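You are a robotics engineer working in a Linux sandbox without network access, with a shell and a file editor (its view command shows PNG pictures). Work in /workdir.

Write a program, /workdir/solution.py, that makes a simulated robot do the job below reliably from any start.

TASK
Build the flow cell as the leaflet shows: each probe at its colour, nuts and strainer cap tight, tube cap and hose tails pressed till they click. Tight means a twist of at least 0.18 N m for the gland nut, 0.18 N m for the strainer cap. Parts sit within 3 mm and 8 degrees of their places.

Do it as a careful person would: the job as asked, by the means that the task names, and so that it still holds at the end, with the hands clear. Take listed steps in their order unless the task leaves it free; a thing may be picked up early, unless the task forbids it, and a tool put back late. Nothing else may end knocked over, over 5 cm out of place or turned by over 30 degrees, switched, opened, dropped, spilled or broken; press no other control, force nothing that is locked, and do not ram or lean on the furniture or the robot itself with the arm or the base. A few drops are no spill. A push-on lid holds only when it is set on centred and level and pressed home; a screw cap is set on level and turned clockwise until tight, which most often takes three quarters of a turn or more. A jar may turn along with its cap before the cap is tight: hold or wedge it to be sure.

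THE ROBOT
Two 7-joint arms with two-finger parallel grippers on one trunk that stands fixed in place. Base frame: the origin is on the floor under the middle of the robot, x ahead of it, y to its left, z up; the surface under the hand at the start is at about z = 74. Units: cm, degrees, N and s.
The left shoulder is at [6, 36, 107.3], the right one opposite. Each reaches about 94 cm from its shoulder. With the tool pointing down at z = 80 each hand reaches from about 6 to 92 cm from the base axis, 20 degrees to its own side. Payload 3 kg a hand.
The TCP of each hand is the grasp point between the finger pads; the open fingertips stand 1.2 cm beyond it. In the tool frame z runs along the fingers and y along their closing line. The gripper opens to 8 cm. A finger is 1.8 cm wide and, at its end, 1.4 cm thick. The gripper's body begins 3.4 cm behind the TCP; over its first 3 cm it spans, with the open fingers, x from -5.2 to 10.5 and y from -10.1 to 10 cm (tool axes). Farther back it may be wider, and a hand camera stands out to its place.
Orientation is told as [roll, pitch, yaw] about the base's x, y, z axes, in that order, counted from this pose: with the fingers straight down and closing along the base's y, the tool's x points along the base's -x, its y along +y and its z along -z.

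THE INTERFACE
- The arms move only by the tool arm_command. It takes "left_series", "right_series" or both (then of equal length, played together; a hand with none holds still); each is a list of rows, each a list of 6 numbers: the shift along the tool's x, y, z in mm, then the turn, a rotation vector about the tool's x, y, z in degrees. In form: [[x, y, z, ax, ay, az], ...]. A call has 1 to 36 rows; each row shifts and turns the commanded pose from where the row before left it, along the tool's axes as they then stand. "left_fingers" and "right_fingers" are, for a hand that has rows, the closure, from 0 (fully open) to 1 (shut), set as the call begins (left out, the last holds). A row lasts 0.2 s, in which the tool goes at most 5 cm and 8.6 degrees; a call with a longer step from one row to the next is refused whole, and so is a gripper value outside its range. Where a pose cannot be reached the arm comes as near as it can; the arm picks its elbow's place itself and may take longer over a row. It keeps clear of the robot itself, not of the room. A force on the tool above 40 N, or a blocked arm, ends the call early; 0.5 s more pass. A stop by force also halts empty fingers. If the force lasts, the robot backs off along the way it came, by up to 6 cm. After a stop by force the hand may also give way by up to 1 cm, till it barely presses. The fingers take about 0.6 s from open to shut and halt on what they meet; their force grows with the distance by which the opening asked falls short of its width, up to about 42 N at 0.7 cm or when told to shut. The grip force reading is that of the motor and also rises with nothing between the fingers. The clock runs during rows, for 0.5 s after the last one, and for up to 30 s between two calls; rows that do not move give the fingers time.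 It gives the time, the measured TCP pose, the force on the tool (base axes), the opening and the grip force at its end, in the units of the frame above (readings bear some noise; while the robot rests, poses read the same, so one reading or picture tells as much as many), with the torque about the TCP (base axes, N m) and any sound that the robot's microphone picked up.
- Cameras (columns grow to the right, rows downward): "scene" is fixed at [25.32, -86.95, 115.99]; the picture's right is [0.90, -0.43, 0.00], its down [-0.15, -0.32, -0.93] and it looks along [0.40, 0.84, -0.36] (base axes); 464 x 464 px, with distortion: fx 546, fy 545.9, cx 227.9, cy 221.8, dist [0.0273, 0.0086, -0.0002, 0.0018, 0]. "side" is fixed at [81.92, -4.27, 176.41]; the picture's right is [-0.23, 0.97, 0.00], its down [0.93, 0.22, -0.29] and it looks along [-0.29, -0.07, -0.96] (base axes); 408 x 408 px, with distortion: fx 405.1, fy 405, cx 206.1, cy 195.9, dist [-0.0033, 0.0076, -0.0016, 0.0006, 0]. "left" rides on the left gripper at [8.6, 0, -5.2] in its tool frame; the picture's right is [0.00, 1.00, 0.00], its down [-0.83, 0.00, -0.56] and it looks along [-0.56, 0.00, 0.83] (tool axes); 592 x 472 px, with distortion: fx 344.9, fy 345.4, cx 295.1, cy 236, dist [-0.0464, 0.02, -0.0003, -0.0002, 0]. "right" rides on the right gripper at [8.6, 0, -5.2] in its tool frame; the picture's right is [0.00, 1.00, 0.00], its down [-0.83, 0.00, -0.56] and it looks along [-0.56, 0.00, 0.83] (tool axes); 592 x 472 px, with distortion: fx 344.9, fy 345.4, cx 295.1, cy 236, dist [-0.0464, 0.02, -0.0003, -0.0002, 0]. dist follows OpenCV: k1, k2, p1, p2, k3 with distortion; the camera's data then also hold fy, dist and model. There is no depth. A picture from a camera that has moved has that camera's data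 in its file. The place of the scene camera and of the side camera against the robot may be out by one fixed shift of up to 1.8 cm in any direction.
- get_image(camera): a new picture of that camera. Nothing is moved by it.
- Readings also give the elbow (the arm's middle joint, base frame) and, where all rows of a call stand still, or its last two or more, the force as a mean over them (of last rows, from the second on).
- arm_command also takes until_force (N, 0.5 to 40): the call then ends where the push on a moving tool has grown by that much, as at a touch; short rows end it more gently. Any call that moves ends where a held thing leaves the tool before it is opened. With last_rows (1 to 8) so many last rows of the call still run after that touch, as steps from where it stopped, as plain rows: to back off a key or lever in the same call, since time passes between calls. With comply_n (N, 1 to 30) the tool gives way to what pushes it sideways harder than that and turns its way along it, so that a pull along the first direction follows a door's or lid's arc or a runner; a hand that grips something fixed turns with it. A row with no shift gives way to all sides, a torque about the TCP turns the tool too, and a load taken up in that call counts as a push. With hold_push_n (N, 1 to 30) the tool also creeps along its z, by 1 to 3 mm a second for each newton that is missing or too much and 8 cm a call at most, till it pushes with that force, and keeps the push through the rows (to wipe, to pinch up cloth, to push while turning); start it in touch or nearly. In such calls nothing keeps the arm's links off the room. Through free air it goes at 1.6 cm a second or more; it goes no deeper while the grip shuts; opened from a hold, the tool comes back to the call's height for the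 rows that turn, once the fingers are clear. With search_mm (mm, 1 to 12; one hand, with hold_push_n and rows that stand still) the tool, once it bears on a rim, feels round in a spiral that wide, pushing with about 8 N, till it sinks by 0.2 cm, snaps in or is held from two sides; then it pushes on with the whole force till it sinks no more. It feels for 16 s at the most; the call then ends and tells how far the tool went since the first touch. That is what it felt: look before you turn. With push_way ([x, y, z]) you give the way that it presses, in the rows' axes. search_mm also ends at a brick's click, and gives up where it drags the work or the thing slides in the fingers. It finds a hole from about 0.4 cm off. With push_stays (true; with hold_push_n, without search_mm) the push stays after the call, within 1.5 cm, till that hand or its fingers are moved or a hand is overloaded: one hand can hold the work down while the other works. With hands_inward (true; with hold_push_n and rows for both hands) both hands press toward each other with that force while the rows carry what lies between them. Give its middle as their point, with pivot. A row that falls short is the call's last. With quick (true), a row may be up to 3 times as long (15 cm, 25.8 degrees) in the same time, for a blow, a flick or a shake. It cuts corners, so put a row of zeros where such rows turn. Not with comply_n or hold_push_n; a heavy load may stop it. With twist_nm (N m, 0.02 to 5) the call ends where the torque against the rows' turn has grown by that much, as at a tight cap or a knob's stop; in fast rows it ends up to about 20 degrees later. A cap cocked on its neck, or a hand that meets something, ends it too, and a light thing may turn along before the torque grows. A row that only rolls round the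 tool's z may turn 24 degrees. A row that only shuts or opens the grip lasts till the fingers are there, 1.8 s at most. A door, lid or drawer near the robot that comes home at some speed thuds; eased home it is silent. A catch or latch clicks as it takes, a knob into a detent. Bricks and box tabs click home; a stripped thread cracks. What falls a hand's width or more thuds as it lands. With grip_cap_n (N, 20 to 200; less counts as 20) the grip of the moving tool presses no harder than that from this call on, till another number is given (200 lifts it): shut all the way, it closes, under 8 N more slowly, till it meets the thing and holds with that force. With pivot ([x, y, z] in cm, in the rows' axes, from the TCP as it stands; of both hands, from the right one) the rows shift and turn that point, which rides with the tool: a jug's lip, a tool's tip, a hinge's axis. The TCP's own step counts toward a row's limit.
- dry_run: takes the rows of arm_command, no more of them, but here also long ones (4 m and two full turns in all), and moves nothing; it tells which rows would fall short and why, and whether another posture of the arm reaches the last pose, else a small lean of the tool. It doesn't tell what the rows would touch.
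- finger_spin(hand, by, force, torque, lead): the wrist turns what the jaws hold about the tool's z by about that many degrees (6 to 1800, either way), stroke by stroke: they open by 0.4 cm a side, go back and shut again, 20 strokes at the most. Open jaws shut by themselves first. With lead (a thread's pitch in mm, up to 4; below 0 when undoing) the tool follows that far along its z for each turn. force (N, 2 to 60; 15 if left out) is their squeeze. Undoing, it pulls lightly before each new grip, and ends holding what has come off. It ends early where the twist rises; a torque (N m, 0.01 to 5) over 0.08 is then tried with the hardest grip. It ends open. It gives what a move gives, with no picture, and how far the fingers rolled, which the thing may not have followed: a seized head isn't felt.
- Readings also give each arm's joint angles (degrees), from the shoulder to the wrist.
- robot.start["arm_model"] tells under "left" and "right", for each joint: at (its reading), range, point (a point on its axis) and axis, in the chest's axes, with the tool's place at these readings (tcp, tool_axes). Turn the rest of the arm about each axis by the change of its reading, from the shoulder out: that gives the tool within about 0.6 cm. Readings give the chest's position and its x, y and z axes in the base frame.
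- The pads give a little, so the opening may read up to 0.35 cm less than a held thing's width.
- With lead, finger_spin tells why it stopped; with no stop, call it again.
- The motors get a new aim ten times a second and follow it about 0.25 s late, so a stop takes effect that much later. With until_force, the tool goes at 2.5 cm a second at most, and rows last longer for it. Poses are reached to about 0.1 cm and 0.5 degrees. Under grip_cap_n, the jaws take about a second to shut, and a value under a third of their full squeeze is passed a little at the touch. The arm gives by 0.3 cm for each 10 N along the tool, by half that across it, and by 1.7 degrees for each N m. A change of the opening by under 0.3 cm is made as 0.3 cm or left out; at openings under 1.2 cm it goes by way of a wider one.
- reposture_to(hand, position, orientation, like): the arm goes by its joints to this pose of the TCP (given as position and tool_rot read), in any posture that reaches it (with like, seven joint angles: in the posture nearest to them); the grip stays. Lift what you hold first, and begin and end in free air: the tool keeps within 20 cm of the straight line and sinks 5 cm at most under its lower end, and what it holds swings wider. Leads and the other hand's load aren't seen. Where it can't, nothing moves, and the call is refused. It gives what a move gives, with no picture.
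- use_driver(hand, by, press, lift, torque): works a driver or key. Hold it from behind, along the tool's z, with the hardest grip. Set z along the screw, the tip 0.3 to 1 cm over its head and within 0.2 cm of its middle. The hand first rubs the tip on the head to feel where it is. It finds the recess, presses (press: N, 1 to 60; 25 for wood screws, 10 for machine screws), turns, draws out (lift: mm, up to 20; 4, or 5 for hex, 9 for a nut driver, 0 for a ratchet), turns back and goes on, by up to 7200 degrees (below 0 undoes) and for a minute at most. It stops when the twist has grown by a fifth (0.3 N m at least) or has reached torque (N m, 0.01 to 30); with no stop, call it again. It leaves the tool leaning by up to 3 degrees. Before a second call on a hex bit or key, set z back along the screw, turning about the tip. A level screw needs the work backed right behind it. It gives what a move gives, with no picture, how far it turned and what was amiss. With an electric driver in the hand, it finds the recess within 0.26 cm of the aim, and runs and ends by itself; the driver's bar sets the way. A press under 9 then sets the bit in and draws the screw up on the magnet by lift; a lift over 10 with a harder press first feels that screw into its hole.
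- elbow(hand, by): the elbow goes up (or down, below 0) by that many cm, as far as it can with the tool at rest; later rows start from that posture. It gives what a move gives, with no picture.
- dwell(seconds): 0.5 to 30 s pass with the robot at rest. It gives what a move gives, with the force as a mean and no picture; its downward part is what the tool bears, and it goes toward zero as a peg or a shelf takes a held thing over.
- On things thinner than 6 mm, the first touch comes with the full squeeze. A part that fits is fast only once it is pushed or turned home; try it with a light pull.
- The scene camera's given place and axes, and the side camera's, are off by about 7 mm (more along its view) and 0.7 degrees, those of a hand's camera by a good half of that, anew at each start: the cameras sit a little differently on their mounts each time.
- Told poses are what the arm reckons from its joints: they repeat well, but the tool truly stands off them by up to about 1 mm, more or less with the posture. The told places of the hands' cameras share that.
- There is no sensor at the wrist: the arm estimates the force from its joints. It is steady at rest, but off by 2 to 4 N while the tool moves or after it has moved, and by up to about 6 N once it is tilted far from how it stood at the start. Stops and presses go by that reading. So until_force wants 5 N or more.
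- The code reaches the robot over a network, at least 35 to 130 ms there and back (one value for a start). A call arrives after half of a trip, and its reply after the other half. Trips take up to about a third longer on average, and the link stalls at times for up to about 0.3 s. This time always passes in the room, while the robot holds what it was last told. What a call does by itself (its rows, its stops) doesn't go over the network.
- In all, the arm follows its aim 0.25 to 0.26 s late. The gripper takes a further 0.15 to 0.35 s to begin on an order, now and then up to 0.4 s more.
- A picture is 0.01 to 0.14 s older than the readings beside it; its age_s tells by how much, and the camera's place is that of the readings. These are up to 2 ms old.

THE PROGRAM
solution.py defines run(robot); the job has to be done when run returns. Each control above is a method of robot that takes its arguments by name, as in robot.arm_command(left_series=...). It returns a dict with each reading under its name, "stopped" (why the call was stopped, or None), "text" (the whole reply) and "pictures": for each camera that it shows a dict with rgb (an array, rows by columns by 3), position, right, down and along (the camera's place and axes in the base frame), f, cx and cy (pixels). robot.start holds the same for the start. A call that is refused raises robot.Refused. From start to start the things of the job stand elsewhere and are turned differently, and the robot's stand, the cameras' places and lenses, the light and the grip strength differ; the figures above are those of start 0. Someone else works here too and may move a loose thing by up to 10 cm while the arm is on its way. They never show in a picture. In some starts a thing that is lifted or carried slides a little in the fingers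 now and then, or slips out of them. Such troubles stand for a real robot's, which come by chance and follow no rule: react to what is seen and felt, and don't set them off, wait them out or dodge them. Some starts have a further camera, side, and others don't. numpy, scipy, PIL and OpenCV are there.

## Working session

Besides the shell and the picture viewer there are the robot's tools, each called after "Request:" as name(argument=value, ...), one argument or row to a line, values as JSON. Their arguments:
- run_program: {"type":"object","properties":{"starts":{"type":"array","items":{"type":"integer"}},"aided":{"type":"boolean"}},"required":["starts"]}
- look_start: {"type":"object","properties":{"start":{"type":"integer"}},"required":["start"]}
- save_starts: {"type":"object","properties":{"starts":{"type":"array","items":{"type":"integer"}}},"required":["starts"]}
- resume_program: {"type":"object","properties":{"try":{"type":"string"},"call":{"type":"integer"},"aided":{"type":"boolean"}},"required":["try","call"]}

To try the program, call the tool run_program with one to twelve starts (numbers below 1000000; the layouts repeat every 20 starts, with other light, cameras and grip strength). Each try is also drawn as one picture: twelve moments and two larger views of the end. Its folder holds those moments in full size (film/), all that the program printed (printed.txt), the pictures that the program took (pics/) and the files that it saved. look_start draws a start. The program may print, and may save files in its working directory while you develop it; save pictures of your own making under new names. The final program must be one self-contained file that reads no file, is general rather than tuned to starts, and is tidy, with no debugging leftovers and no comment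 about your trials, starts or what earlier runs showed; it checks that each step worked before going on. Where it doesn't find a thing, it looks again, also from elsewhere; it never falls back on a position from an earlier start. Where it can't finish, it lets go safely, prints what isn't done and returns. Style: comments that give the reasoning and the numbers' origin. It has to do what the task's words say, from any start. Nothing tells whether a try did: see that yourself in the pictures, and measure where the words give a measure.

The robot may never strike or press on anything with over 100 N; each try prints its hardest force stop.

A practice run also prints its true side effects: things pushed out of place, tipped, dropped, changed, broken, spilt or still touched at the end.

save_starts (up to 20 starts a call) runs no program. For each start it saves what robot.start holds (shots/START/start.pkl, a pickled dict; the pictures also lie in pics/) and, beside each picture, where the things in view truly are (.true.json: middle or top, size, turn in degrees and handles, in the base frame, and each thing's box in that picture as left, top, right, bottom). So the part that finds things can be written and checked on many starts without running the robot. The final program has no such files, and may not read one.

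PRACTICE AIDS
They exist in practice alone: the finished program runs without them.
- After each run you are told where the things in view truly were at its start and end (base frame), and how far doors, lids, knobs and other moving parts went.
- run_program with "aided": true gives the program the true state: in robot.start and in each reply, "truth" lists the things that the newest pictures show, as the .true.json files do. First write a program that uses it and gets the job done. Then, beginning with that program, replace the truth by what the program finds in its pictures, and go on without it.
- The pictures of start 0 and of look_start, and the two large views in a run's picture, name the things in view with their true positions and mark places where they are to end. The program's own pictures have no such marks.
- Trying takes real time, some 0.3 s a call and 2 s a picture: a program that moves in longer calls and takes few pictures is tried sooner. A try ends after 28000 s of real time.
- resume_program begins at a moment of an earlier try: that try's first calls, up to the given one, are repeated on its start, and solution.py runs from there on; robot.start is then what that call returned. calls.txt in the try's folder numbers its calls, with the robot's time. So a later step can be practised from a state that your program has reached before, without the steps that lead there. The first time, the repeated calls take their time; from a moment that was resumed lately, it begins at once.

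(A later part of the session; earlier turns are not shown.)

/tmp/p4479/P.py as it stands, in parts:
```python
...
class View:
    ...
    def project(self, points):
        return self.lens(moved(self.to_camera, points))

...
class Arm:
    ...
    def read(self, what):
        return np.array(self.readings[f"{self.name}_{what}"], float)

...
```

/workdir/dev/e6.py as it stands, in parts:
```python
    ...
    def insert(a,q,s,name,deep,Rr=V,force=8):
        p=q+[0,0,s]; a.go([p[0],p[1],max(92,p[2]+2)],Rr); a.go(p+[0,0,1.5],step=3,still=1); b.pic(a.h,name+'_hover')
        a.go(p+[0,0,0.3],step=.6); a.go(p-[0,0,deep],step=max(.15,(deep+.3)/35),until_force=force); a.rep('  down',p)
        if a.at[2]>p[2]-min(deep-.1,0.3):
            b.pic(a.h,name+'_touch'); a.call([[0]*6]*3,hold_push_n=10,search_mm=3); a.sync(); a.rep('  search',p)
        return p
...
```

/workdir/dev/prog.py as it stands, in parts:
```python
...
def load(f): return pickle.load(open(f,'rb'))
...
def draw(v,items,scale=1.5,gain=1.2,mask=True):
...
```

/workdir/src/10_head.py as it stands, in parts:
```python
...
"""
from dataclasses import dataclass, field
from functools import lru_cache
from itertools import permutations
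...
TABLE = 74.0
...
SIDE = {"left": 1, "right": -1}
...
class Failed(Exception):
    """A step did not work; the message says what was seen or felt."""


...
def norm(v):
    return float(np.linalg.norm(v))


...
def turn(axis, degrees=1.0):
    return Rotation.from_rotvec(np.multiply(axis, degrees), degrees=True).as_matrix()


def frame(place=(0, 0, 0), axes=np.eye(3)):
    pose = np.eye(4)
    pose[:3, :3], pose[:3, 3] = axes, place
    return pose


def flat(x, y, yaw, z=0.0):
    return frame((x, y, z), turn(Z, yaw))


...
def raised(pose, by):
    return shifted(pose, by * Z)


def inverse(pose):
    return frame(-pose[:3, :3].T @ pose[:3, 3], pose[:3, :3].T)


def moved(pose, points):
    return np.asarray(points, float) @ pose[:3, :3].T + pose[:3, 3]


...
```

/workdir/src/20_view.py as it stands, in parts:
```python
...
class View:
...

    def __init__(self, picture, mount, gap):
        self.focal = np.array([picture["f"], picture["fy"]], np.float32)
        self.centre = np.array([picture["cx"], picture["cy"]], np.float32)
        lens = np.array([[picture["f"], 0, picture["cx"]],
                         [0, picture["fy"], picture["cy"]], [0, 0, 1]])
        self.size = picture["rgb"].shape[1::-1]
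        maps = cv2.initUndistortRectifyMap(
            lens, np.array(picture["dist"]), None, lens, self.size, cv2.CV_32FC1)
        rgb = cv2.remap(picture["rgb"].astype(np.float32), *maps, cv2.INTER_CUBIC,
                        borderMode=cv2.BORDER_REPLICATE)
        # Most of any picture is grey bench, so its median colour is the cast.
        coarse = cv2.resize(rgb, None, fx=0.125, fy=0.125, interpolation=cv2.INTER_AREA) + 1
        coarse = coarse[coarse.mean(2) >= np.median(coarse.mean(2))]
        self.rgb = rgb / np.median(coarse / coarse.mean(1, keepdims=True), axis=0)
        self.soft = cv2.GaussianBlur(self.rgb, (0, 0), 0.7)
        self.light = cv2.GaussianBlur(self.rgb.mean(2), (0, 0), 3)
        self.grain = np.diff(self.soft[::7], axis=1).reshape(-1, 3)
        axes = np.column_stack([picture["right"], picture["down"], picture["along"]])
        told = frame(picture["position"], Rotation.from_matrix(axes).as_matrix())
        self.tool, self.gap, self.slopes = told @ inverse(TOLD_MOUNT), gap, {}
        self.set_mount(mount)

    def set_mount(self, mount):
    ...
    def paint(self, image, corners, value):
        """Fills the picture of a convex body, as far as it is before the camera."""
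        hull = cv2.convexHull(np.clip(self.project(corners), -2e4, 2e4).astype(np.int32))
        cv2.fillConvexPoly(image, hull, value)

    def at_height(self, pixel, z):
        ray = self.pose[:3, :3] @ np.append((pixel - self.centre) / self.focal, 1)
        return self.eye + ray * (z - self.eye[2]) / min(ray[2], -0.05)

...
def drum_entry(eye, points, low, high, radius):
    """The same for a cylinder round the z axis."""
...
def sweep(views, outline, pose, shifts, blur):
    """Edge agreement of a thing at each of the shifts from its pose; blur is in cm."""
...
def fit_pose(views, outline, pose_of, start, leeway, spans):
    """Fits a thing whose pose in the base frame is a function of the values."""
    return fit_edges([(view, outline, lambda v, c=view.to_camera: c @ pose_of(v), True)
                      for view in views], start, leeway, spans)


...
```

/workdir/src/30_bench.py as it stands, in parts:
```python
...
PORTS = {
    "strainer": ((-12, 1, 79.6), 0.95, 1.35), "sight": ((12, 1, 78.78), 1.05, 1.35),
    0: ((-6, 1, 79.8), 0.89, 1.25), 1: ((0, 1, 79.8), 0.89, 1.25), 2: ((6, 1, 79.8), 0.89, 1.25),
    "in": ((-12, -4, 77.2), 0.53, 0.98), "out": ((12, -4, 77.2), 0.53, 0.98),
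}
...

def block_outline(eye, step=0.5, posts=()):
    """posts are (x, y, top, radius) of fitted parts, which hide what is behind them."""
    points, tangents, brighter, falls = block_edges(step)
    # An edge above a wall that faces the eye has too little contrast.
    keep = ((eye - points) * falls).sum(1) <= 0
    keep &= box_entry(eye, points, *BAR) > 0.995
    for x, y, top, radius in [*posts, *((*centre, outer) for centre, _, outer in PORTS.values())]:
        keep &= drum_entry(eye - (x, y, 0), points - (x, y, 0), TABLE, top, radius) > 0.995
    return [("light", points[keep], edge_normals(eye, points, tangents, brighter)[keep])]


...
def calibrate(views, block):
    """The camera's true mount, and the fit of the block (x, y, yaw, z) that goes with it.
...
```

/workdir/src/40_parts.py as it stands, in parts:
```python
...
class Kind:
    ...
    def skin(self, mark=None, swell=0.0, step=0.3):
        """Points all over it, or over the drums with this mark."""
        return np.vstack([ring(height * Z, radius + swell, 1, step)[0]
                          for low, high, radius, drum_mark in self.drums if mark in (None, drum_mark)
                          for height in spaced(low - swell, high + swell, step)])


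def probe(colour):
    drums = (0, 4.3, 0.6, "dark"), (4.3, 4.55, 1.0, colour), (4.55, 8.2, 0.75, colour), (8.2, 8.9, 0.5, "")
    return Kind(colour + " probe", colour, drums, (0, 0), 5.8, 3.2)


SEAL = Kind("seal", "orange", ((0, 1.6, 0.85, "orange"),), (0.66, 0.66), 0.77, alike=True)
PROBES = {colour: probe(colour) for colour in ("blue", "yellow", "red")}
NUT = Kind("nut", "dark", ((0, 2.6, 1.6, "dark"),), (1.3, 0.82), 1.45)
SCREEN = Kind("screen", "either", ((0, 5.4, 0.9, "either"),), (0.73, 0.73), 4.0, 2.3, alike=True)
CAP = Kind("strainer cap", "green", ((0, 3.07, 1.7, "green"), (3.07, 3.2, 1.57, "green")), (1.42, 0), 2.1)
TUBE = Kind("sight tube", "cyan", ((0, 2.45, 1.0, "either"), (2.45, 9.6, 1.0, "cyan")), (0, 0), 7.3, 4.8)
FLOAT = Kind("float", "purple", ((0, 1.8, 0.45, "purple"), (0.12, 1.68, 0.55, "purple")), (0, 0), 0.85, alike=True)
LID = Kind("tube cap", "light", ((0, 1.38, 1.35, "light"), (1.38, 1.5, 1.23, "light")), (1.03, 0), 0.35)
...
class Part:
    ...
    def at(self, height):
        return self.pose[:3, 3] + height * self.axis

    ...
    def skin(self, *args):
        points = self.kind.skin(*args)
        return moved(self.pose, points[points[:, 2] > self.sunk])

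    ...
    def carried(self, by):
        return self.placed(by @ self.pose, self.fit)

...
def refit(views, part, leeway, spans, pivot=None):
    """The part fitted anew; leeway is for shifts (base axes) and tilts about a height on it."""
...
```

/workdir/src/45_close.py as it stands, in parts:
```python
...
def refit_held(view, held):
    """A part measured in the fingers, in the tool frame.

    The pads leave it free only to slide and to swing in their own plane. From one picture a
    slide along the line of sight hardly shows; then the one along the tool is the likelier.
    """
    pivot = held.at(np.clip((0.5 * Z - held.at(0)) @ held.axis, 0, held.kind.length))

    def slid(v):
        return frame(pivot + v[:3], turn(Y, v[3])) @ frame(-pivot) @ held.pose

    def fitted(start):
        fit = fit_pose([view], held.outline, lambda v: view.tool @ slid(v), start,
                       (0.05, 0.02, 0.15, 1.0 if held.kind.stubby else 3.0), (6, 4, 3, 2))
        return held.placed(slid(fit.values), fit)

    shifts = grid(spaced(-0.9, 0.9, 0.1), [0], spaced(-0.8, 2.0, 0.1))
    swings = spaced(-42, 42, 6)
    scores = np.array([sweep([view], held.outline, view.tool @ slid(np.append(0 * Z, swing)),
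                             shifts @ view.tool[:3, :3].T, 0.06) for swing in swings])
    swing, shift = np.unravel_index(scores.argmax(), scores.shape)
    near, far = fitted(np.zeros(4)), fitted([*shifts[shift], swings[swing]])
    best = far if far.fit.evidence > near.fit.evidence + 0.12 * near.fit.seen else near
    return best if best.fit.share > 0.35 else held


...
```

```bash
cd /workdir && for s in 46 55; do grep -E "down|search|push|back|truth|grip" runs/007_start$s/printed.txt | cut -c1-170; done; for s in 41 44; do cut -c1-190 runs/008_start$s/printed.txt | tail -24; done
```

```text
grip tail      t23 [ 0.15 -0.06 -0.02] [2.4, -6.7, -20.1] F [0.4, -2.5, 0.9] T [0.21, 0.12, 0.17] gap 0.84 31.8  
  down         t31 [ 0.34 -0.05 -0.13] [-0.2, -0.1, -0.1] F [-2.2, -1.6, -2.8] T [0.06, -0.06, 0.14] gap 0.84 31.6 stopped in row 8 (right hand): the force on the tool ch
  search       t42 [ 0.54 -0.04 -1.16] [-0.8, -1.2, -1.2] F [0.0, -5.7, 0.0] T [0.53, -0.09, 0.2] gap 0.84 32.3 stopped in row 3 (right hand): it sank and bears again, or
  push         t44 [ 0.54 -0.04 -1.16] [-0.7, -1.3, -1.2] F [-0.5, -5.5, 1.7] T [0.51, -0.04, 0.19] gap 0.84 32.3  
  push         t44 [ 0.54 -0.04 -1.17] [-0.7, -1.2, -1.2] F [-2.0, -6.3, 5.3] T [0.5, 0.02, 0.21] gap 0.84 31.7  
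  push         t46 [ 0.54 -0.04 -1.19] [-0.8, -1.2, -1.2] F [-2.7, -6.5, 6.7] T [0.48, 0.03, 0.21] gap 0.84 31.8  
  push         t47 [ 0.54 -0.04 -1.21] [-0.8, -1.1, -1.2] F [-3.6, -6.9, 8.8] T [0.45, 0.09, 0.22] gap 0.84 32.4  
  push         t48 [ 0.56 -0.05 -1.23] [-0.8, -1.1, -1.2] F [-4.3, -7.3, 10.6] T [0.46, 0.09, 0.21] gap 0.84 32.0  
  push         t49 [ 0.57 -0.06 -1.25] [-0.7, -1.0, -1.2] F [-6.6, -6.5, 12.8] T [0.46, 0.16, 0.21] gap 0.84 32.5  
  push         t50 [ 0.57 -0.05 -1.25] [-0.8, -1.1, -1.2] F [-6.5, -7.9, 15.2] T [0.41, 0.16, 0.2] gap 0.84 32.0  
  push         t51 [ 0.57 -0.05 -1.25] [-0.7, -1.1, -1.2] F [-9.0, -7.5, 17.3] T [0.43, 0.15, 0.21] gap 0.84 32.0  
  push         t52 [ 0.57 -0.05 -1.25] [-0.7, -1.1, -1.1] F [-9.9, -7.8, 19.3] T [0.41, 0.18, 0.2] gap 0.84 32.1  
  push         t53 [ 0.58 -0.05 -1.25] [-0.7, -1.1, -1.1] F [-10.9, -8.5, 21.4] T [0.43, 0.15, 0.21] gap 0.84 32.1  
  push         t54 [ 0.58 -0.05 -1.25] [-0.7, -1.2, -1.1] F [-11.9, -8.9, 23.3] T [0.42, 0.15, 0.23] gap 0.84 32.3  
  push         t55 [ 0.58 -0.05 -1.25] [-0.7, -1.2, -1.1] F [-13.8, -9.8, 27.2] T [0.4, 0.18, 0.22] gap 0.84 31.8  
  push         t56 [ 0.58 -0.05 -1.25] [-0.7, -1.2, -1.1] F [-14.7, -10.3, 29.1] T [0.41, 0.18, 0.21] gap 0.84 32.3  
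  push         t57 [ 0.58 -0.05 -1.25] [-0.7, -1.3, -1.1] F [-15.6, -10.7, 31.1] T [0.4, 0.18, 0.24] gap 0.84 32.2  
  back         t58 [ 0.58 -0.05 -1.25] [-0.7, -1.3, -1.1] F [-13.1, -9.4, 25.2] T [0.4, 0.13, 0.23] gap 0.84 32.2  
  back         t59 [ 0.58 -0.05 -1.25] [-0.7, -1.3, -1.1] F [-10.6, -8.4, 19.6] T [0.45, 0.13, 0.23] gap 0.84 32.2  
  truth [('hose tail', [66.4, -9.0, 78.3], 0)]
grip tail      t21 [ 0.03 -0.14 -0.04] [0.1, -1.0, 0.0] F [-0.7, -1.5, 1.8] T [0.36, -0.12, 0.02] gap 0.83 29.9  
  down         t30 [ 0.2  -0.04 -1.13] [-0.1, -0.2, -0.2] F [-0.8, -0.5, 2.9] T [0.17, -0.03, 0.09] gap 0.82 29.7 stopped in row 11 (right hand): the force on the tool ch
  push         t31 [ 0.21 -0.04 -1.13] [-0.1, -0.2, -0.2] F [-1.0, -0.7, 4.8] T [0.15, -0.05, 0.09] gap 0.82 29.4  
  push         t32 [ 0.21 -0.03 -1.14] [-0.1, -0.2, -0.2] F [-1.7, -1.2, 6.9] T [0.17, -0.02, 0.07] gap 0.82 30.3  
  push         t33 [ 0.21 -0.03 -1.14] [-0.1, -0.2, -0.2] F [-2.6, -1.8, 9.2] T [0.12, 0.01, 0.07] gap 0.82 30.2  
  push         t34 [ 0.22 -0.03 -1.15] [-0.1, -0.2, -0.2] F [-3.6, -2.9, 13.4] T [0.15, 0.05, 0.17] gap 0.82 30.4  
  push         t35 [ 0.22 -0.03 -1.16] [0.0, -0.3, -0.2] F [-3.1, -2.0, 15.1] T [0.18, 0.05, 0.18] gap 0.82 30.7  
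  push         t36 [ 0.22 -0.03 -1.17] [0.0, -0.3, -0.2] F [-3.5, -2.4, 16.8] T [0.16, 0.06, 0.17] gap 0.82 29.7  
  push         t37 [ 0.17 -0.07 -1.29] [0.0, -0.3, -0.2] F [-6.8, -4.7, 18.3] T [0.19, -0.04, 0.11] gap 0.83 29.7  {'heard': 'snap'}
  back         t38 [ 0.17 -0.08 -1.29] [0.0, -0.3, -0.2] F [-4.2, -2.6, 11.5] T [0.21, -0.07, 0.11] gap 0.82 29.8  
  back         t39 [ 0.17 -0.08 -1.29] [0.0, -0.3, -0.2] F [-2.0, -0.8, 5.1] T [0.23, -0.12, 0.11] gap 0.82 29.9  
  truth [('hose tail', [53.0, -0.1, 78.2], 0)]
  down         t33 [-0.11  0.01 -0.09] [-0.2, 0.0, 0.0] F [0.6, 0.4, 0.8] T [-0.11, 0.2, 0.2] gap 1.65 18.1 stopped in row 6 (left hand): the force on the tool changed by as much 
  search       t36 [-0.36  0.03 -0.64] [0.0, 0.0, 0.5] F [1.0, 0.3, 0.9] T [-0.2, 0.15, 0.17] gap 1.65 18.6 stopped in row 3 (left hand): it sank and bears again, or is held from 
  truth [('probe seal', [66.1, 9.3, 79.9], 0)]
   resync [ 0.02 -0.13 -0.09]
grip probe     t46 [ 0.03  0.05 -0.04] [0.0, 0.0, -40.0] F [1.5, 0.7, 0.8] T [-0.22, 0.2, -0.05] gap 1.5 37.6  
  down         t59 [-0.05  0.07 -4.24] [-0.1, -0.1, 0.0] F [-0.6, -0.2, 1.5] T [-0.03, -0.04, 0.03] gap 1.5 37.7 stopped in row 33 (left hand): the force on the tool changed by as muc 
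  truth [('probe seal', [66.1, 9.3, 79.9], 0), ('conductivity probe', [66.1, 9.3, 80.9], 0)]
   resync [-0.03  0.14  0.02]
grip nut       t67 [ 0.04 -0.02  0.03] [-0.1, -0.2, 0.0] F [0.4, 0.8, 1.1] T [-0.15, 0.1, 0.07] gap 3.08 38.0  
  down         t81 [-0.04 -0.02 -5.76] [0.1, 0.0, 0.1] F [0.9, 1.1, 0.7] T [-0.21, -0.03, 0.07] gap 3.08 38.0 stopped in row 33 (left hand): the force on the tool changed by as muc 
 grip          t86 [-0.04 -0.06  0.04] [0.1, -0.4, 95.2] F [-2.6, -2.1, 0.0] T [-0.1, 0.19, -0.08] gap 3.09 38.2  
 turn 242      t89 [ 0.01  0.   -0.05] [-0.2, 0.2, -174.8] F [-0.4, -0.6, 4.0] T [-0.11, 0.17, -0.13] gap 3.09 37.7  
 grip          t96 [-0.04 -0.07 -0.1 ] [0.1, 0.2, 99.9] F [0.1, 0.2, 0.6] T [-0.12, -0.08, -0.15] gap 3.11 38.0  
 turn 482      t101 [-0.    0.03 -0.21] [0.0, 0.1, -170.1] F [2.1, 3.7, -0.2] T [-0.12, 0.13, 0.0] gap 3.11 38.0  
 grip          t108 [-0.03 -0.05 -0.2 ] [0.3, 0.0, 95.1] F [-3.0, 0.8, 0.1] T [-0.17, 0.04, 0.02] gap 3.09 38.6  
 turn 723      t111 [-0.03  0.   -0.33] [0.0, 0.0, -174.9] F [-1.5, 0.9, 0.7] T [-0.51, -0.26, -0.17] gap 3.09 38.7  
 grip          t117 [-0.04 -0.04 -0.3 ] [0.4, -0.3, 100.1] F [-3.9, -0.7, 0.3] T [0.09, -0.09, -0.06] gap 3.11 37.5  
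 turn 964      t121 [-0.05  0.   -0.39] [-0.2, -0.4, -170.2] F [-2.1, -1.1, 0.1] T [-0.06, -0.05, 0.06] gap 3.09 38.2  
 grip          t127 [-0.05  0.03 -0.27] [-0.2, 0.1, 94.9] F [-0.2, 1.5, -0.3] T [-0.43, 0.06, -0.03] gap 3.08 38.0  
 turn 991      t128 [-0.07 -0.01 -0.27] [-0.2, -0.1, 63.5] F [0.6, 0.2, -0.6] T [-0.31, 0.39, 0.09] gap 3.04 38.3 stopped in row 3 (left hand): the torque grew by the amount asked; the 
 held          t130 [-0.07 -0.01 -0.28] [-0.2, 0.0, 63.5] F [0.4, -1.0, -0.6] T [-0.39, 0.0, 0.02] gap 3.03 38.2  
 freed         t132 [-0.03  0.05 -0.26] [-0.2, 0.0, 63.5] F [0.2, 0.8, 0.1] T [-0.41, 0.12, -0.07] gap 4.33 0.1  
 regrip        t136 [-0.06  0.02 -0.28] [-0.1, 0.5, 133.0] F [-0.8, 0.2, 0.8] T [0.16, -0.14, -0.22] gap 3.08 37.9  
-0.05   0.38   0.2   0.4   0.12   0.26   0.06   -0.13   0.3   0.25   0.24   0.12   0.14   0.06   0.25   0.39   0.57   0.41   0.25   0.01   0.07   0.11   0.14   0.28   0.09   0.01   -0.04   0
calib right [66.24 -5.8  -1.54  0.06 -0.32 -0.09 -0.    0.01 -0.01]
   resync [-0.14 -0.03 -0.02]
grip screen    t23 [ 0.05 -0.02  0.  ] [0.0, 0.1, -0.3] F [-0.1, -1.5, -0.6] T [0.03, -0.05, 0.1] gap 1.73 19.4  
  down         t37 [ 0.17 -0.02 -3.78] [0.0, -0.1, -0.2] F [-0.3, 0.0, 0.1] T [-0.07, 0.0, 0.19] gap 1.73 19.3 stopped in row 30 (right hand): the force on the tool changed by as mu 
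   resync [-0.13  0.08 -0.01]
  truth [('strainer screen', [66.9, 6.1, 78.5], 0)]
   resync [ 0.16 -0.04  0.07]
grip cap       t46 [ 0.01 -0.02 -0.02] [-0.1, -0.1, -0.1] F [0.5, -0.6, -0.7] T [-0.01, 0.11, 0.15] gap 3.31 32.3  
  down         t58 [-0.01 -0.08 -2.23] [0.0, -0.1, 0.3] F [0.9, -1.0, -1.4] T [0.03, -0.13, 0.19] gap 3.31 31.6 stopped in row 21 (right hand): the force on the tool changed by as mu 
 grip          t65 [ 0.06 -0.08 -0.02] [0.2, 0.1, -114.9] F [3.9, 1.2, -0.7] T [-0.12, -0.19, 0.03] gap 3.31 32.5  
 turn 251      t68 [ 0.03 -0.06 -0.08] [0.1, 0.0, -24.8] F [0.8, -2.0, -0.3] T [0.1, -0.05, -0.02] gap 3.31 31.7  
 grip          t74 [ 0.07 -0.05 -0.17] [0.2, -0.2, -119.9] F [2.8, -3.4, -0.2] T [0.03, -0.03, 0.15] gap 3.31 32.3  
 turn 502      t78 [ 0.   -0.04 -0.26] [0.1, -0.3, -30.4] F [2.6, -4.6, 0.3] T [0.08, 0.07, 0.09] gap 3.31 32.4  
 grip          t84 [ 0.03 -0.06 -0.09] [-0.2, 0.3, -114.8] F [2.1, -1.0, -0.4] T [-0.07, -0.06, 0.16] gap 3.31 31.5  
 turn 753      t87 [ 0.01 -0.03 -0.19] [0.1, 0.0, -24.8] F [2.1, -2.2, 0.4] T [0.07, 0.02, 0.07] gap 3.31 32.3  
 grip          t94 [ 0.07 -0.02 -0.13] [0.1, 0.0, -119.9] F [1.2, -1.2, 0.2] T [-0.01, 0.17, 0.07] gap 3.31 31.2  
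 turn 1003     t97 [-0.03 -0.04 -0.21] [0.1, 0.0, -29.9] F [1.1, -1.3, -0.3] T [0.19, 0.04, -0.03] gap 3.31 31.4  
 grip          t104 [ 0.05 -0.01 -0.11] [0.1, 0.0, -114.7] F [0.3, -1.5, 0.3] T [0.09, 0.12, 0.1] gap 3.28 32.3  
 turn 1026     t105 [ 0.04 -0.06 -0.12] [0.0, -0.5, -139.4] F [-2.1, -3.0, -0.3] T [-0.21, -0.07, 0.16] gap 3.28 32.2 stopped in row 3 (right hand): the torque grew by the amount asked; th 
 held          t106 [ 0.04 -0.06 -0.12] [0.0, -0.5, -139.3] F [-2.8, -3.6, 0.6] T [-0.13, 0.08, 0.04] gap 3.28 31.7  
 freed         t108 [ 0.12 -0.01 -0.12] [0.0, -0.5, -138.8] F [0.4, -0.6, -0.8] T [-0.08, -0.14, 0.02] gap 4.28 0.1  
 regrip        t112 [ 0.03 -0.03 -0.13] [-0.4, -0.2, -88.2] F [-2.8, -0.2, 0.1] T [-0.17, -0.11, -0.09] gap 3.31 31.9  
0.03   0.34   0.26   0.19   0.22   0.69    open          t121 [ 0.07 -0.03 -0.13] [-0.2, 0.0, -118.0] F [1.4, -0.4, -1.1] T [-0.07, 0.07, 0.16] gap 4.28 0.0  
```

```bash
cd /workdir && for s in 2 11 17; do grep -E "^(hover|  down|  search|  press|  truth)" runs/006_start$s/printed.txt | sed -E 's/stopped in row ([0-9]+) \([a-z]+ hand\): (.{0,22}).*/S\1 \2/; s/\{.*heard.: (.{0,12}).*/ HEARD \1/; s/\{.*//' | cut -c1-150 | grep -A4 -E "hover (lid|tube|screen|float|nut0|cap|oxygen)" | grep -v "^--"; echo; done
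```

```text
hover oxygen   t125 [ 0.03 -0.    1.49] [-0.1, 0.0, 0.1] F [0.9, 0.6, 0.4] T [0.0, 0.15, -0.09] gap 1.5 35.7  
  down         t133 [ 0.04 -0.05 -3.89] [0.1, 0.2, 0.1] F [0.8, -0.3, 1.3] T [0.22, 0.21, -0.03] gap 1.5 36.0 S32 the force on the tool 
  press        t136 [ 0.05 -0.06 -3.89] [0.2, 0.2, 0.1] F [0.8, 0.3, 1.4] T [0.05, 0.25, 0.05] gap 1.5 35.6 S9 the force on the tool 
  truth [('probe seal', [57.5, -6.5, 79.9], 0), ('oxygen probe', [57.6, -6.5, 80.9], 0)]
hover conductivity t150 [-0.15  0.09  1.43] [-0.1, 0.0, 0.0] F [0.5, -1.5, -1.3] T [0.18, -0.02, 0.04] gap 1.5 35.7  
hover nut0     t176 [0.02 0.1  1.48] [0.2, -0.1, -0.1] F [0.7, -0.2, 0.4] T [0.02, 0.09, -0.09] gap 3.04 36.4  
  down         t185 [-0.02 -0.14 -5.77] [-0.1, -0.2, -0.2] F [1.8, -3.0, 0.9] T [-0.09, 0.27, -0.07] gap 3.04 36.2 S35 the force on the tool 
  truth [('probe seal', [63.5, -7.5, 79.9], 0), ('acidity probe', [63.5, -7.5, 80.9], 0), ('gland nut', [63.5, -7.5, 80.2], 0)]
hover nut1     t283 [-0.16 -0.06  1.55] [0.0, -0.2, -0.4] F [0.4, -0.4, 0.0] T [0.02, 0.21, -0.15] gap 3.04 36.2  
  down         t289 [-0.06 -0.1  -2.7 ] [-0.1, -0.4, -0.4] F [0.7, -0.6, 1.4] T [0.28, 0.12, -0.12] gap 3.04 35.8 S20 the force on the tool 
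hover screen   t440 [ 0.03 -0.05  1.53] [-0.1, -0.1, -0.3] F [-0.8, -1.6, 0.7] T [0.22, -0.18, 0.0] gap 1.73 17.4  
  down         t448 [ 0.02 -0.02 -3.76] [-0.1, -0.1, -0.2] F [-1.1, -0.6, 2.6] T [0.12, -0.05, 0.09] gap 1.73 17.5 S30 the force on the tool 
  truth [('strainer screen', [69.4, -8.5, 78.5], 0)]
hover cap      t462 [-0.01 -0.02  1.5 ] [0.2, 0.1, -0.1] F [0.0, -0.4, 1.1] T [0.09, -0.02, -0.19] gap 3.26 35.8  
  down         t468 [ 0.06 -0.01 -1.88] [0.2, 0.1, -0.1] F [-0.4, -0.9, 0.3] T [0.12, -0.05, -0.1] gap 3.26 35.6 S19 the force on the tool 
  truth [('strainer screen', [69.4, -8.5, 78.5], 0), ('strainer cap', [69.4, -8.5, 80.0], 0)]
hover tube     t611 [-0.03 -0.12  1.55] [0.2, 0.0, 0.1] F [-0.8, -0.5, 1.4] T [0.2, 0.0, 0.08] gap 1.98 36.1  
  down         t618 [ 0.01 -0.05 -3.03] [0.2, 0.0, 0.1] F [-0.4, -1.2, 1.9] T [0.26, 0.0, 0.24] gap 1.98 36.1 S26 the force on the tool 
  press        t620 [ 0.01 -0.05 -3.03] [0.2, 0.0, 0.1] F [-0.9, -1.6, 2.3] T [0.25, 0.01, 0.19] gap 1.98 36.1 S7 the force on the tool 
  truth [('sight tube', [45.7, -4.6, 80.6], 0)]
hover float    t634 [ 0.12 -0.02  1.16] [-0.4, 0.1, -0.1] F [-0.1, -1.6, 1.6] T [0.24, 0.03, 0.03] gap 0.99 18.5  
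  down         t637 [ 0.14  0.02 -0.93] [-0.4, 0.1, -0.1] F [0.2, -0.5, 2.4] T [0.13, 0.06, 0.05] gap 0.99 19.1  
  truth [('sight tube', [45.7, -4.6, 80.6], 0), ('meter float', [45.8, -4.5, 79.3], 0)]
hover lid      t652 [-0.08 -0.06  1.57] [0.0, 0.0, 0.0] F [0.4, -1.1, 0.6] T [0.26, 0.02, 0.08] gap 2.56 36.3  
  down         t657 [-0.01  0.05 -1.17] [-0.1, 0.0, 0.0] F [-0.7, -1.0, 2.5] T [0.16, -0.04, 0.01] gap 2.56 36.1 S13 the force on the tool 
  press        t661 [ 0.07  0.03 -1.39] [-0.1, -0.5, 0.0] F [-0.2, -0.9, 3.3] T [0.15, -0.03, 0.07] gap 2.56 36.1 S18 the force on the tool 
  truth [('sight tube', [45.7, -4.6, 80.6], 0), ('meter float', [45.8, -4.6, 79.3], 0), ('tube cap', [45.7, -4.6, 85.2], 0)]

hover oxygen   t130 [-0.04  0.04  1.44] [0.0, 0.1, 0.0] F [0.0, 0.9, 1.0] T [-0.22, -0.02, 0.11] gap 1.5 45.2  
  down         t139 [ 0.01  0.03 -3.94] [0.0, 0.1, 0.0] F [0.8, 1.1, 2.3] T [-0.24, 0.07, 0.17] gap 1.5 45.2 S32 the force on the tool 
  press        t141 [ 0.02  0.01 -3.94] [0.0, 0.1, 0.0] F [0.0, 1.1, 1.8] T [-0.25, 0.05, 0.15] gap 1.5 44.2 S9 the force on the tool 
  truth [('probe seal', [54.8, -7.1, 79.9], 0), ('oxygen probe', [54.8, -7.1, 80.9], 0)]
hover conductivity t155 [ 0.03 -0.01  1.51] [0.0, -0.1, -0.2] F [0.5, 1.6, 1.9] T [-0.32, 0.0, 0.19] gap 1.5 45.0  
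hover nut0     t192 [ 0.13 -0.06  1.55] [-0.1, -0.1, 0.3] F [1.3, 0.8, 0.3] T [-0.34, 0.14, -0.06] gap 3.09 44.9  
  down         t201 [ 0.12  0.   -5.71] [0.0, 0.0, 0.3] F [-2.4, 1.8, 1.2] T [-0.25, -0.01, 0.25] gap 3.03 44.0 S35 the force on the tool 
  truth [('probe seal', [56.6, -1.4, 79.9], 0), ('acidity probe', [56.7, -1.4, 80.9], 0), ('gland nut', [56.6, -1.4, 80.2], 0)]
hover nut1     t301 [0.01 0.02 1.53] [-0.1, -0.1, 0.0] F [1.4, 1.1, 1.1] T [-0.24, 0.19, 0.15] gap 3.09 45.4  
  down         t310 [-0.03  0.01 -5.79] [-0.1, -0.1, 0.0] F [0.5, 2.0, 0.0] T [-0.36, -0.08, 0.15] gap 3.09 44.6 S35 the force on the tool 
hover screen   t495 [0.02 0.04 1.49] [0.0, 0.0, 0.0] F [0.2, 1.4, 1.2] T [-0.12, 0.02, 0.07] gap 1.72 16.9  
  down         t503 [ 0.02  0.03 -3.38] [0.0, 0.1, 0.0] F [0.2, 0.2, 1.7] T [-0.04, -0.29, -0.08] gap 1.7 17.2 S29 the force on the tool 
  truth [('strainer screen', [58.4, 4.2, 78.5], 0)]
hover cap      t517 [-0.18 -0.01  2.07] [0.9, 0.0, 0.3] F [-0.8, -0.4, 2.8] T [0.03, -0.25, 0.1] gap 0.0 34.3  
  down         t523 [-0.16  0.11 -2.27] [0.9, 0.0, 0.3] F [0.3, -0.2, 1.7] T [-0.03, -0.23, 0.12] gap 0.0 34.6  
  truth [('strainer screen', [58.4, 4.2, 78.5], 0)]
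hover tube     t541 [0.01 0.15 1.51] [-0.1, 0.0, -0.1] F [-0.7, 1.1, 0.9] T [-0.36, -0.12, 0.2] gap 2.0 44.8  
  down         t544 [ 0.    0.14 -0.18] [-0.3, 0.2, -0.2] F [-1.1, -0.6, 3.0] T [-0.24, 0.08, -0.02] gap 2.0 45.0 S7 the force on the tool 
  search       t548 [-0.15  0.04 -2.99] [0.4, -0.9, -0.1] F [-1.3, 0.5, 2.1] T [-0.09, -0.12, 0.03] gap 2.0 45.3 S3 it sank and bears agai
  press        t550 [-0.11  0.04 -2.99] [0.3, -0.6, -0.1] F [-2.3, -0.5, 5.4] T [-0.14, -0.01, 0.02] gap 2.0 45.2 S7 the force on the tool 
  truth [('sight tube', [51.0, -18.5, 80.6], 0)]
hover float    t564 [-0.12 -0.07  1.47] [0.2, -0.4, 0.0] F [-1.4, 0.4, 2.3] T [-0.16, -0.29, -0.11] gap 1.01 22.3  
  down         t567 [-0.09 -0.05 -0.61] [0.2, -0.4, 0.0] F [0.3, 0.2, 1.7] T [-0.13, -0.13, -0.11] gap 1.01 22.1  
  truth [('sight tube', [51.0, -18.5, 80.6], 0), ('meter float', [51.1, -18.4, 79.3], 0)]
hover lid      t581 [-0.13 -0.03  1.45] [0.0, -0.3, 0.0] F [0.0, 0.9, 1.9] T [-0.23, -0.07, 0.1] gap 2.57 45.4  
  down         t586 [ 0.   -0.07 -1.04] [0.0, -0.3, 0.0] F [-2.2, 0.1, 3.8] T [0.04, -0.24, -0.05] gap 2.57 44.7 S13 the force on the tool 
  press        t590 [ 0.23  0.05 -1.41] [0.1, -0.7, 0.0] F [-2.3, 0.1, 5.0] T [0.01, -0.05, -0.09] gap 2.55 45.3 S20 the force on the tool 
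  truth [('sight tube', [51.0, -18.5, 80.6], 0), ('meter float', [50.9, -18.5, 79.3], 0), ('tube cap', [51.0, -18.5, 85.2], 0)]

hover oxygen   t113 [ 0.06 -0.05  1.31] [0.2, -0.1, -0.1] F [-0.5, 1.0, -1.4] T [-0.08, 0.03, 0.08] gap 1.48 41.1  
  down         t121 [ 0.1  -0.04 -4.02] [0.2, -0.1, -0.1] F [-1.3, 1.0, 0.6] T [-0.08, 0.0, 0.17] gap 1.48 41.5 S32 the force on the tool 
  press        t123 [ 0.11 -0.04 -4.02] [0.3, -0.1, -0.1] F [-0.1, 1.0, 1.5] T [0.01, 0.03, 0.09] gap 1.48 41.3 S9 the force on the tool 
  truth [('probe seal', [58.3, 0.5, 79.9], 0), ('oxygen probe', [58.3, 0.5, 80.9], 0)]
hover conductivity t136 [-0.07 -0.08  1.44] [0.3, 0.0, -0.1] F [-0.2, 1.1, 0.4] T [-0.16, 0.0, 0.21] gap 1.48 40.4  
hover nut0     t162 [ 0.12 -0.12  1.57] [0.1, 0.2, 0.1] F [-0.4, 2.3, 0.1] T [-0.12, 0.03, 0.0] gap 3.02 40.9  
  down         t170 [ 0.07 -0.12 -5.38] [0.2, 0.3, 0.1] F [-0.3, 1.0, 0.3] T [0.01, -0.05, 0.13] gap 3.02 40.5 S32 the force on the tool 
  truth [('probe seal', [52.3, 0.2, 79.9], 0), ('acidity probe', [52.3, 0.2, 80.9], 0), ('gland nut', [52.3, 0.2, 80.2], 0)]
hover nut1     t286 [-0.    0.01  1.53] [-0.1, 0.0, 0.0] F [0.2, 1.7, -0.5] T [-0.25, -0.1, 0.09] gap 3.09 41.1  
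  down         t295 [-0.   -0.05 -5.73] [-0.1, 0.0, 0.0] F [-1.3, 1.1, 0.5] T [-0.02, -0.23, 0.06] gap 3.09 41.0 S34 the force on the tool 
hover screen   t475 [ 0.04 -0.05  1.42] [0.0, 0.1, -0.2] F [0.0, 0.7, -1.4] T [-0.11, -0.21, 0.04] gap 1.69 19.1  
  down         t478 [ 0.07 -0.02 -0.14] [0.0, 0.1, -0.2] F [1.7, -0.4, -1.6] T [0.13, 0.01, -0.01] gap 1.69 19.0 S7 the force on the tool 
  search       t484 [ 0.02 -0.16 -3.99] [-0.4, -0.2, 0.3] F [-0.8, -0.6, 0.2] T [0.37, 0.0, -0.05] gap 1.69 19.5 S3 it sank and bears agai
  truth [('strainer screen', [46.3, -0.1, 78.5], 0)]
hover cap      t498 [0.05 0.01 1.44] [-0.2, -0.1, 0.0] F [0.2, 0.3, -0.4] T [0.03, 0.07, -0.08] gap 3.28 40.7  
  down         t503 [ 0.1  -0.1  -1.71] [-0.2, -0.1, -0.1] F [0.2, -0.2, -0.6] T [-0.01, 0.06, -0.01] gap 3.28 40.6 S17 the force on the tool 
  truth [('strainer screen', [46.3, -0.1, 78.5], 0), ('strainer cap', [46.3, -0.1, 80.3], 0)]
hover tube     t572 [-0.01 -0.12  1.33] [0.1, -0.1, -0.1] F [0.1, -0.3, -1.6] T [0.09, -0.05, -0.15] gap 2.0 40.8  
  down         t579 [ 0.01 -0.05 -3.09] [-0.2, 0.1, -0.1] F [0.3, 0.3, -1.5] T [0.12, -0.18, -0.1] gap 2.0 40.7 S26 the force on the tool 
  press        t582 [ 0.01 -0.05 -3.09] [-0.1, 0.0, -0.1] F [0.2, 0.0, -1.3] T [0.16, -0.28, -0.09] gap 2.0 40.9 S10 the force on the tool 
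  truth [('sight tube', [70.4, 1.0, 80.6], 1)]
hover float    t597 [-0.22  0.09  1.42] [0.0, 0.0, 0.1] F [0.3, 0.9, -1.3] T [0.11, -0.09, 0.1] gap 0.99 19.8  
  down         t600 [-0.16  0.08 -0.69] [0.0, 0.0, 0.2] F [-0.2, 0.4, -0.9] T [-0.05, -0.08, 0.1] gap 0.99 19.1  
  truth [('sight tube', [70.4, 1.0, 80.6], 0), ('meter float', [70.4, 0.9, 79.3], 0)]
hover lid      t615 [0.04 0.01 1.46] [0.0, 0.0, 0.2] F [0.1, 0.8, -1.6] T [0.02, -0.21, 0.0] gap 2.58 41.2  
  down         t619 [ 0.08  0.03 -0.96] [0.0, 0.1, 0.2] F [-0.3, 0.8, -0.7] T [0.18, -0.02, -0.13] gap 2.58 41.0 S13 the force on the tool 
  press        t624 [ 0.34  0.2  -1.15] [0.3, -0.7, 0.2] F [-2.7, -0.8, 26.3] T [0.05, 0.08, -0.05] gap 2.58 40.9   HEARD 'snap', 'sto
  truth [('sight tube', [70.3, 1.0, 80.6], 0), ('meter float', [70.3, 0.9, 79.3], 0), ('tube cap', [70.3, 1.0, 85.2], 0)]
```

```bash
cd /workdir && python3 - <<'E'
import re
def sub(f,a,b,n=1):
    s=open(f).read(); assert s.count(a)>=1,(f,a); open(f,'w').write(s.replace(a,b) if n==0 else s.replace(a,b,n))
sub('src/10_head.py','''    """A step did not work; the message says what was seen or felt."""
''','''    """A step did not work. The message says what was seen or felt; near is where a part may now be."""

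    def __init__(self, message, near=None):
        super().__init__(message)
        self.near = near
''')
sub('src/10_head.py','from dataclasses import dataclass, field\n','from collections import Counter\nfrom dataclasses import dataclass, field\n')
sub('src/20_view.py','def __init__(self, picture, mount, gap):','def __init__(self, picture, mount, gap, offset=0.0):')
sub('src/20_view.py','told = frame(picture["position"], Rotation','told = frame(np.add(picture["position"], offset), Rotation')
sub('src/20_view.py','''    def at_height(self''','''    def without(self, parts):
        """The same picture with these parts masked."""
        view = copy(self)
        view.free, view.slopes = self.free.copy(), {}
        for part in parts:
            self.paint(view.free, part.skin(None, 0.12), 0)
        return view

    def at_height(self''')
sub('src/10_head.py','from dataclasses import','from copy import copy\nfrom dataclasses import')
sub('src/30_bench.py','''def block_outline(eye, step=0.5, posts=()):
    """posts are (x, y, top, radius) of fitted parts, which hide what is behind them."""
''','''def block_outline(eye, step=0.5):
''')
sub('src/30_bench.py','''    for x, y, top, radius in [*posts, *((*centre, outer) for centre, _, outer in PORTS.values())]:
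        keep &= drum_entry(eye - (x, y, 0), points - (x, y, 0), TABLE, top, radius) > 0.995''','''    for (x, y, top), _, outer in PORTS.values():
        keep &= drum_entry(eye - (x, y, 0), points - (x, y, 0), TABLE, top, outer) > 0.995''')
sub('src/40_parts.py','(0, 0), 5.8, 3.2)','(0, 0), 5.8, 3.0)')
sub('src/45_close.py','''    def fitted(start):
        fit = fit_pose([view], held.outline, lambda''','''    def outline(eye):
        # Against the bench the white cap may be the darker of the two.
        return [("either" if held.kind is LID else mark, *edge) for mark, *edge in held.outline(eye)]

    def fitted(start):
        fit = fit_pose([view], outline, lambda''')
sub('src/45_close.py','sweep([view], held.outline, view.tool @ slid','sweep([view], outline, view.tool @ slid')
open('src/45_close.py','a').write('''def refit_block(views, block, near):
    """The block fitted to its edges within 9 cm of a place on it, where the camera errs alike."""
    def outline(eye):
        (mark, points, normals), = block_outline(eye, 0.3)
        keep = np.linalg.norm(points - near, axis=1) < 9
        return [(mark, points[keep], normals[keep])]

    def pose_of(v):
        return block @ frame(near) @ flat(*v) @ frame(-np.array(near))

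    fit = fit_pose(views, outline, pose_of, np.zeros(3), (0.3, 0.3, 0.4), (10, 6, 4, 3, 2))
    return pose_of(fit.values), fit


''')
E
cat > dev/t15.py <<'E'
from prog import *
SE={'seal0':(SEAL,0,1.9,79.1,.75),'seal1':(SEAL,1,1.9,79.1,.75),'seal2':(SEAL,2,1.9,79.1,.75),'acidity':(PROBES['blue'],0,7,76.45,4.25),'oxygen':(PROBES['yellow'],1,7,76.45,4.25),'conductivity':(PROBES['red'],2,7,76.45,4.25),
'nut0':(NUT,0,3.1,78.9,-1),'nut1':(NUT,1,3.1,78.9,-1),'nut2':(NUT,2,3.1,78.9,-1),'screen':(SCREEN,'strainer',5.6,75.8,3.85),'cap':(CAP,'strainer',3.7,78.45,-1),'tube':(TUBE,'sight',8.5,75.8,3.05),'float':(FLOAT,'sight',2.1,78.4,-1),'lid':(LID,'sight',1.55,84.45,-1)}
for s in map(int,sys.argv[1:]):
    D=f'runs/006_start{s}'; M={}; ims=[]; fitted=[]
    for h in SIDE:
        x=load(f'{D}/{h}_cal.pk'); vs=[view(f'{D}/{h}_c{i}.pkl') for i in range(4)]
        M[h]=calibrate(vs,(x[0],x[1],np.degrees(x[2])))
    for n,(k,port,g,home,sunk) in SE.items():
        v=view(f'{D}/{n}_hover.pkl'); v.tool=raised(v.tool,-M[v.hand][1].values[3]); v.set_mount(M[v.hand][0]); blk=flat(*M[v.hand][1].values[:3])
        held=Part(k,frame((0,0,g),turn(Y,180))); H=refit_held(v,held)
        F=[(p,Part(kk,frame((*moved(blk,PORTS[p][0])[:2],hh)),None,ss)) for kk,p,hh,ss in fitted]
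        v1=v.without([H.carried(v.tool)]); v2=v1.without([f for _,f in F])
        b2,fit=refit_block([v2],blk,PORTS[port][0]); d=moved(b2,PORTS[port][0])-moved(blk,PORTS[port][0])
        line=f'{n:12s} held {H.at(0)-held.at(0)} {H.fit.share if H.fit else -1:.2f} block {d[:2]} {fit.values[2]:.2f} share {fit.share:.2f} n{fit.seen:.0f}'
        items=[(H.outline,v.tool@H.pose),(block_outline,b2,(0,0,255))]
        mates=[f for p,f in F if p==port and f.kind is not FLOAT]
        if mates:
            m=mates[-1].carried(b2@inverse(blk)); m2=refit([v1],m,(.06,.06,.05,1,1),(6,4,3,2),m.sunk); L=m.kind.length
            line+=f' mate {(m2.at(L)-m.at(L))} {m2.fit.share:.2f} n{m2.fit.seen:.0f}'; items.append((m2.outline,m2.pose,(255,255,0)))
        print(line); ims.append(draw(v2,items,1.0,mask=False)[100:380,166:426]); fitted.append((k,port,home,sunk))
    cv2.imwrite(f'/tmp/h{s}.png',np.vstack([np.hstack(ims[:7]),np.hstack(ims[7:])]))
E
python3 dev/t15.py 11 17 2
```

```text
seal0        held [-0.04 -0.01  0.02] 0.56 block [0.01 0.03] 0.03 share 0.84 n248
seal1        held [-0.68  0.01  0.9 ] 0.36 block [0.02 0.01] -0.00 share 0.82 n175
seal2        held [-0.05 -0.   -0.09] 0.53 block [0.   0.02] -0.07 share 0.81 n238
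acidity      held [-0.19 -0.01  0.01] 0.76 block [0.02 0.01] 0.03 share 0.90 n228 mate [ 0.04 -0.02  0.02] 0.91 n31
oxygen       held [-0.18 -0.02 -0.04] 0.75 block [0.05 0.01] -0.02 share 0.95 n152 mate [-0.01  0.    0.  ] 0.88 n31
conductivity held [-0.59  0.03 -0.05] 0.76 block [-0.01  0.03] -0.06 share 0.94 n232 mate [ 0.05 -0.02  0.02] 0.88 n40
nut0         held [-0.06 -0.    0.05] 0.80 block [0.03 0.02] 0.04 share 0.89 n217 mate [-0.    0.    0.02] 0.89 n65
nut1         held [-0.06 -0.   -0.02] 0.83 block [-0.01  0.01] 0.03 share 0.87 n131 mate [-0.02 -0.04  0.01] 0.87 n65
nut2         held [-0.04 -0.01 -0.04] 0.84 block [-0.01 -0.01] -0.01 share 0.94 n214 mate [-0.    0.06 -0.  ] 0.11 n63
screen       held [-0.2  -0.01  0.66] 0.54 block [-0.04 -0.01] 0.09 share 0.87 n153
cap          held [0. 0. 0.] -1.00 block [-0.04 -0.01] 0.11 share 0.86 n138 mate [ 0.01 -0.03  0.01] 0.84 n16
tube         held [-0.25 -0.02  0.  ] 0.66 block [-0.05 -0.03] -0.04 share 0.89 n162
float        held [-0.02 -0.01  0.04] 0.65 block [-0.03 -0.02] -0.11 share 0.87 n106 mate [0.06 0.06 0.01] 0.52 n83
lid          held [ 0.   -0.01  0.25] 0.88 block [-0.04 -0.03] -0.04 share 0.83 n145 mate [ 0.01  0.06 -0.01] 0.52 n72
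seal0        held [-0.04  0.   -0.04] 0.48 block [0.01 0.01] -0.09 share 0.89 n279
seal1        held [0. 0. 0.] -1.00 block [0.03 0.  ] -0.02 share 0.90 n220
seal2        held [0. 0. 0.] -1.00 block [ 0.01 -0.  ] -0.04 share 0.91 n264
acidity      held [-0.09  0.05  0.01] 0.63 block [0.02 0.02] -0.04 share 0.93 n294 mate [0.03 0.02 0.02] 0.89 n29
oxygen       held [-0.    0.02  0.03] 0.77 block [ 0.01 -0.  ] -0.02 share 0.93 n232 mate [0.01 0.02 0.01] 0.86 n26
conductivity held [-0.23  0.03 -0.04] 0.81 block [ 0.04 -0.  ] -0.04 share 0.94 n268 mate [ 0.    0.01 -0.  ] 0.08 n29
nut0         held [-0.46  0.01  0.24] 0.68 block [ 0.02 -0.  ] -0.03 share 0.94 n279 mate [ 0.03 -0.02  0.03] 0.91 n67
nut1         held [-0.12  0.01  0.07] 0.70 block [0.01 0.01] -0.02 share 0.93 n211 mate [-0.03  0.04  0.01] 0.88 n63
nut2         held [0.05 0.   0.13] 0.82 block [-0.01 -0.03] -0.04 share 0.95 n246 mate [ 0.    0.07 -0.01] 0.64 n61
screen       held [-0.03 -0.    0.02] 0.65 block [-0.02  0.02] -0.09 share 0.92 n198
cap          held [0.06 0.   0.15] 0.78 block [-0.05 -0.02] -0.04 share 0.85 n141 mate [-0.01 -0.01 -0.  ] 0.65 n4
tube         held [-0.2   0.03 -0.08] 0.62 block [-0.03  0.  ] -0.01 share 0.90 n236
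float        held [-0.02  0.01 -0.1 ] 0.58 block [-0.07  0.  ] 0.01 share 0.90 n224 mate [ 0.12 -0.08  0.02] 0.80 n83
lid          held [0. 0. 0.] -1.00 block [-0.02 -0.01] 0.02 share 0.90 n221 mate [ 0.03 -0.04  0.02] 0.79 n76
seal0        held [-0.39 -0.01  0.18] 0.57 block [ 0.02 -0.05] 0.02 share 0.86 n273
seal1        held [-0.32 -0.02  0.71] 0.46 block [ 0.   -0.04] -0.01 share 0.87 n257
seal2        held [-0.03 -0.01 -0.01] 0.49 block [-0.01 -0.03] 0.02 share 0.90 n277
acidity      held [0.07 0.04 0.01] 0.48 block [-0.01 -0.06] 0.00 share 0.89 n256 mate [0.05 0.02 0.02] 0.84 n29
oxygen       held [0.15 0.03 0.09] 0.49 block [-0.   -0.02] -0.04 share 0.93 n211 mate [0.01 0.03 0.01] 0.90 n26
conductivity held [-0.26  0.01 -0.14] 0.57 block [-0.   -0.02] 0.01 share 0.94 n280 mate [0.02 0.03 0.01] 0.88 n30
nut0         held [-0.09 -0.01  0.04] 0.74 block [ 0.01 -0.05] 0.01 share 0.92 n244 mate [0.07 0.02 0.04] 0.87 n60
nut1         held [ 0.07 -0.01  0.12] 0.73 block [-0.01 -0.02] 0.04 share 0.92 n196 mate [-0.02  0.01  0.01] 0.86 n53
nut2         held [0. 0. 0.] -1.00 block [-0.02 -0.02] 0.06 share 0.91 n202 mate [0.01 0.06 0.  ] 0.58 n64
screen       held [-0.02 -0.01  0.07] 0.71 block [-0.04 -0.03] -0.00 share 0.93 n214
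cap          held [-0.12 -0.02 -0.03] 0.77 block [-0.05 -0.03] -0.03 share 0.89 n200 mate [ 0.05 -0.02  0.02] 0.83 n10
tube         held [-0.07 -0.02  0.03] 0.52 block [-0.04 -0.02] 0.04 share 0.92 n181
float        held [-0.01 -0.02 -0.02] 0.66 block [-0.03 -0.01] 0.06 share 0.92 n170 mate [0.03 0.03 0.02] 0.68 n83
lid          held [ 0.02 -0.01  0.11] 0.73 block [-0.06 -0.02] 0.02 share 0.90 n170 mate [-0.01  0.02  0.01] 0.65 n74
```

```bash
cd /workdir && cat > /tmp/a.py <<'E'
import sys; sys.path.insert(0,'/workdir/dev')
from prog import *
ims=[]
for s,n,k,g,y0 in [(11,'oxygen',PROBES['yellow'],7,215),(2,'oxygen',PROBES['yellow'],7,215),(17,'tube',TUBE,8.5,190),(11,'seal0',SEAL,1.9,315),(11,'seal1',SEAL,1.9,310),(2,'seal0',SEAL,1.9,315),(17,'screen',SCREEN,5.6,235),(17,'lid',LID,1.55,315)]:
    D=f'runs/006_start{s}'; v=view(f'{D}/{n}_hover.pkl'); h=v.hand
    x=load(f'{D}/{h}_cal.pk'); vs=[view(f'{D}/{h}_c{i}.pkl') for i in range(4)]
    v.set_mount(calibrate(vs,(x[0],x[1],np.degrees(x[2])))[0])
    held=Part(k,frame((0,0,g),turn(Y,180))); c=int(v.project(moved(v.tool,held.at(0)))[0])
    im=draw(v,[(held.outline,v.tool@held.pose)],4.0,gain=1.7,mask=False); ims.append(im[y0*4:(y0+110)*4,(c-48)*4:(c+48)*4])
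cv2.imwrite('/tmp/a.png',np.vstack([np.hstack(ims[:4]),np.hstack(ims[4:])]))
E
python3 /tmp/a.py
```

```text
(no output)
```

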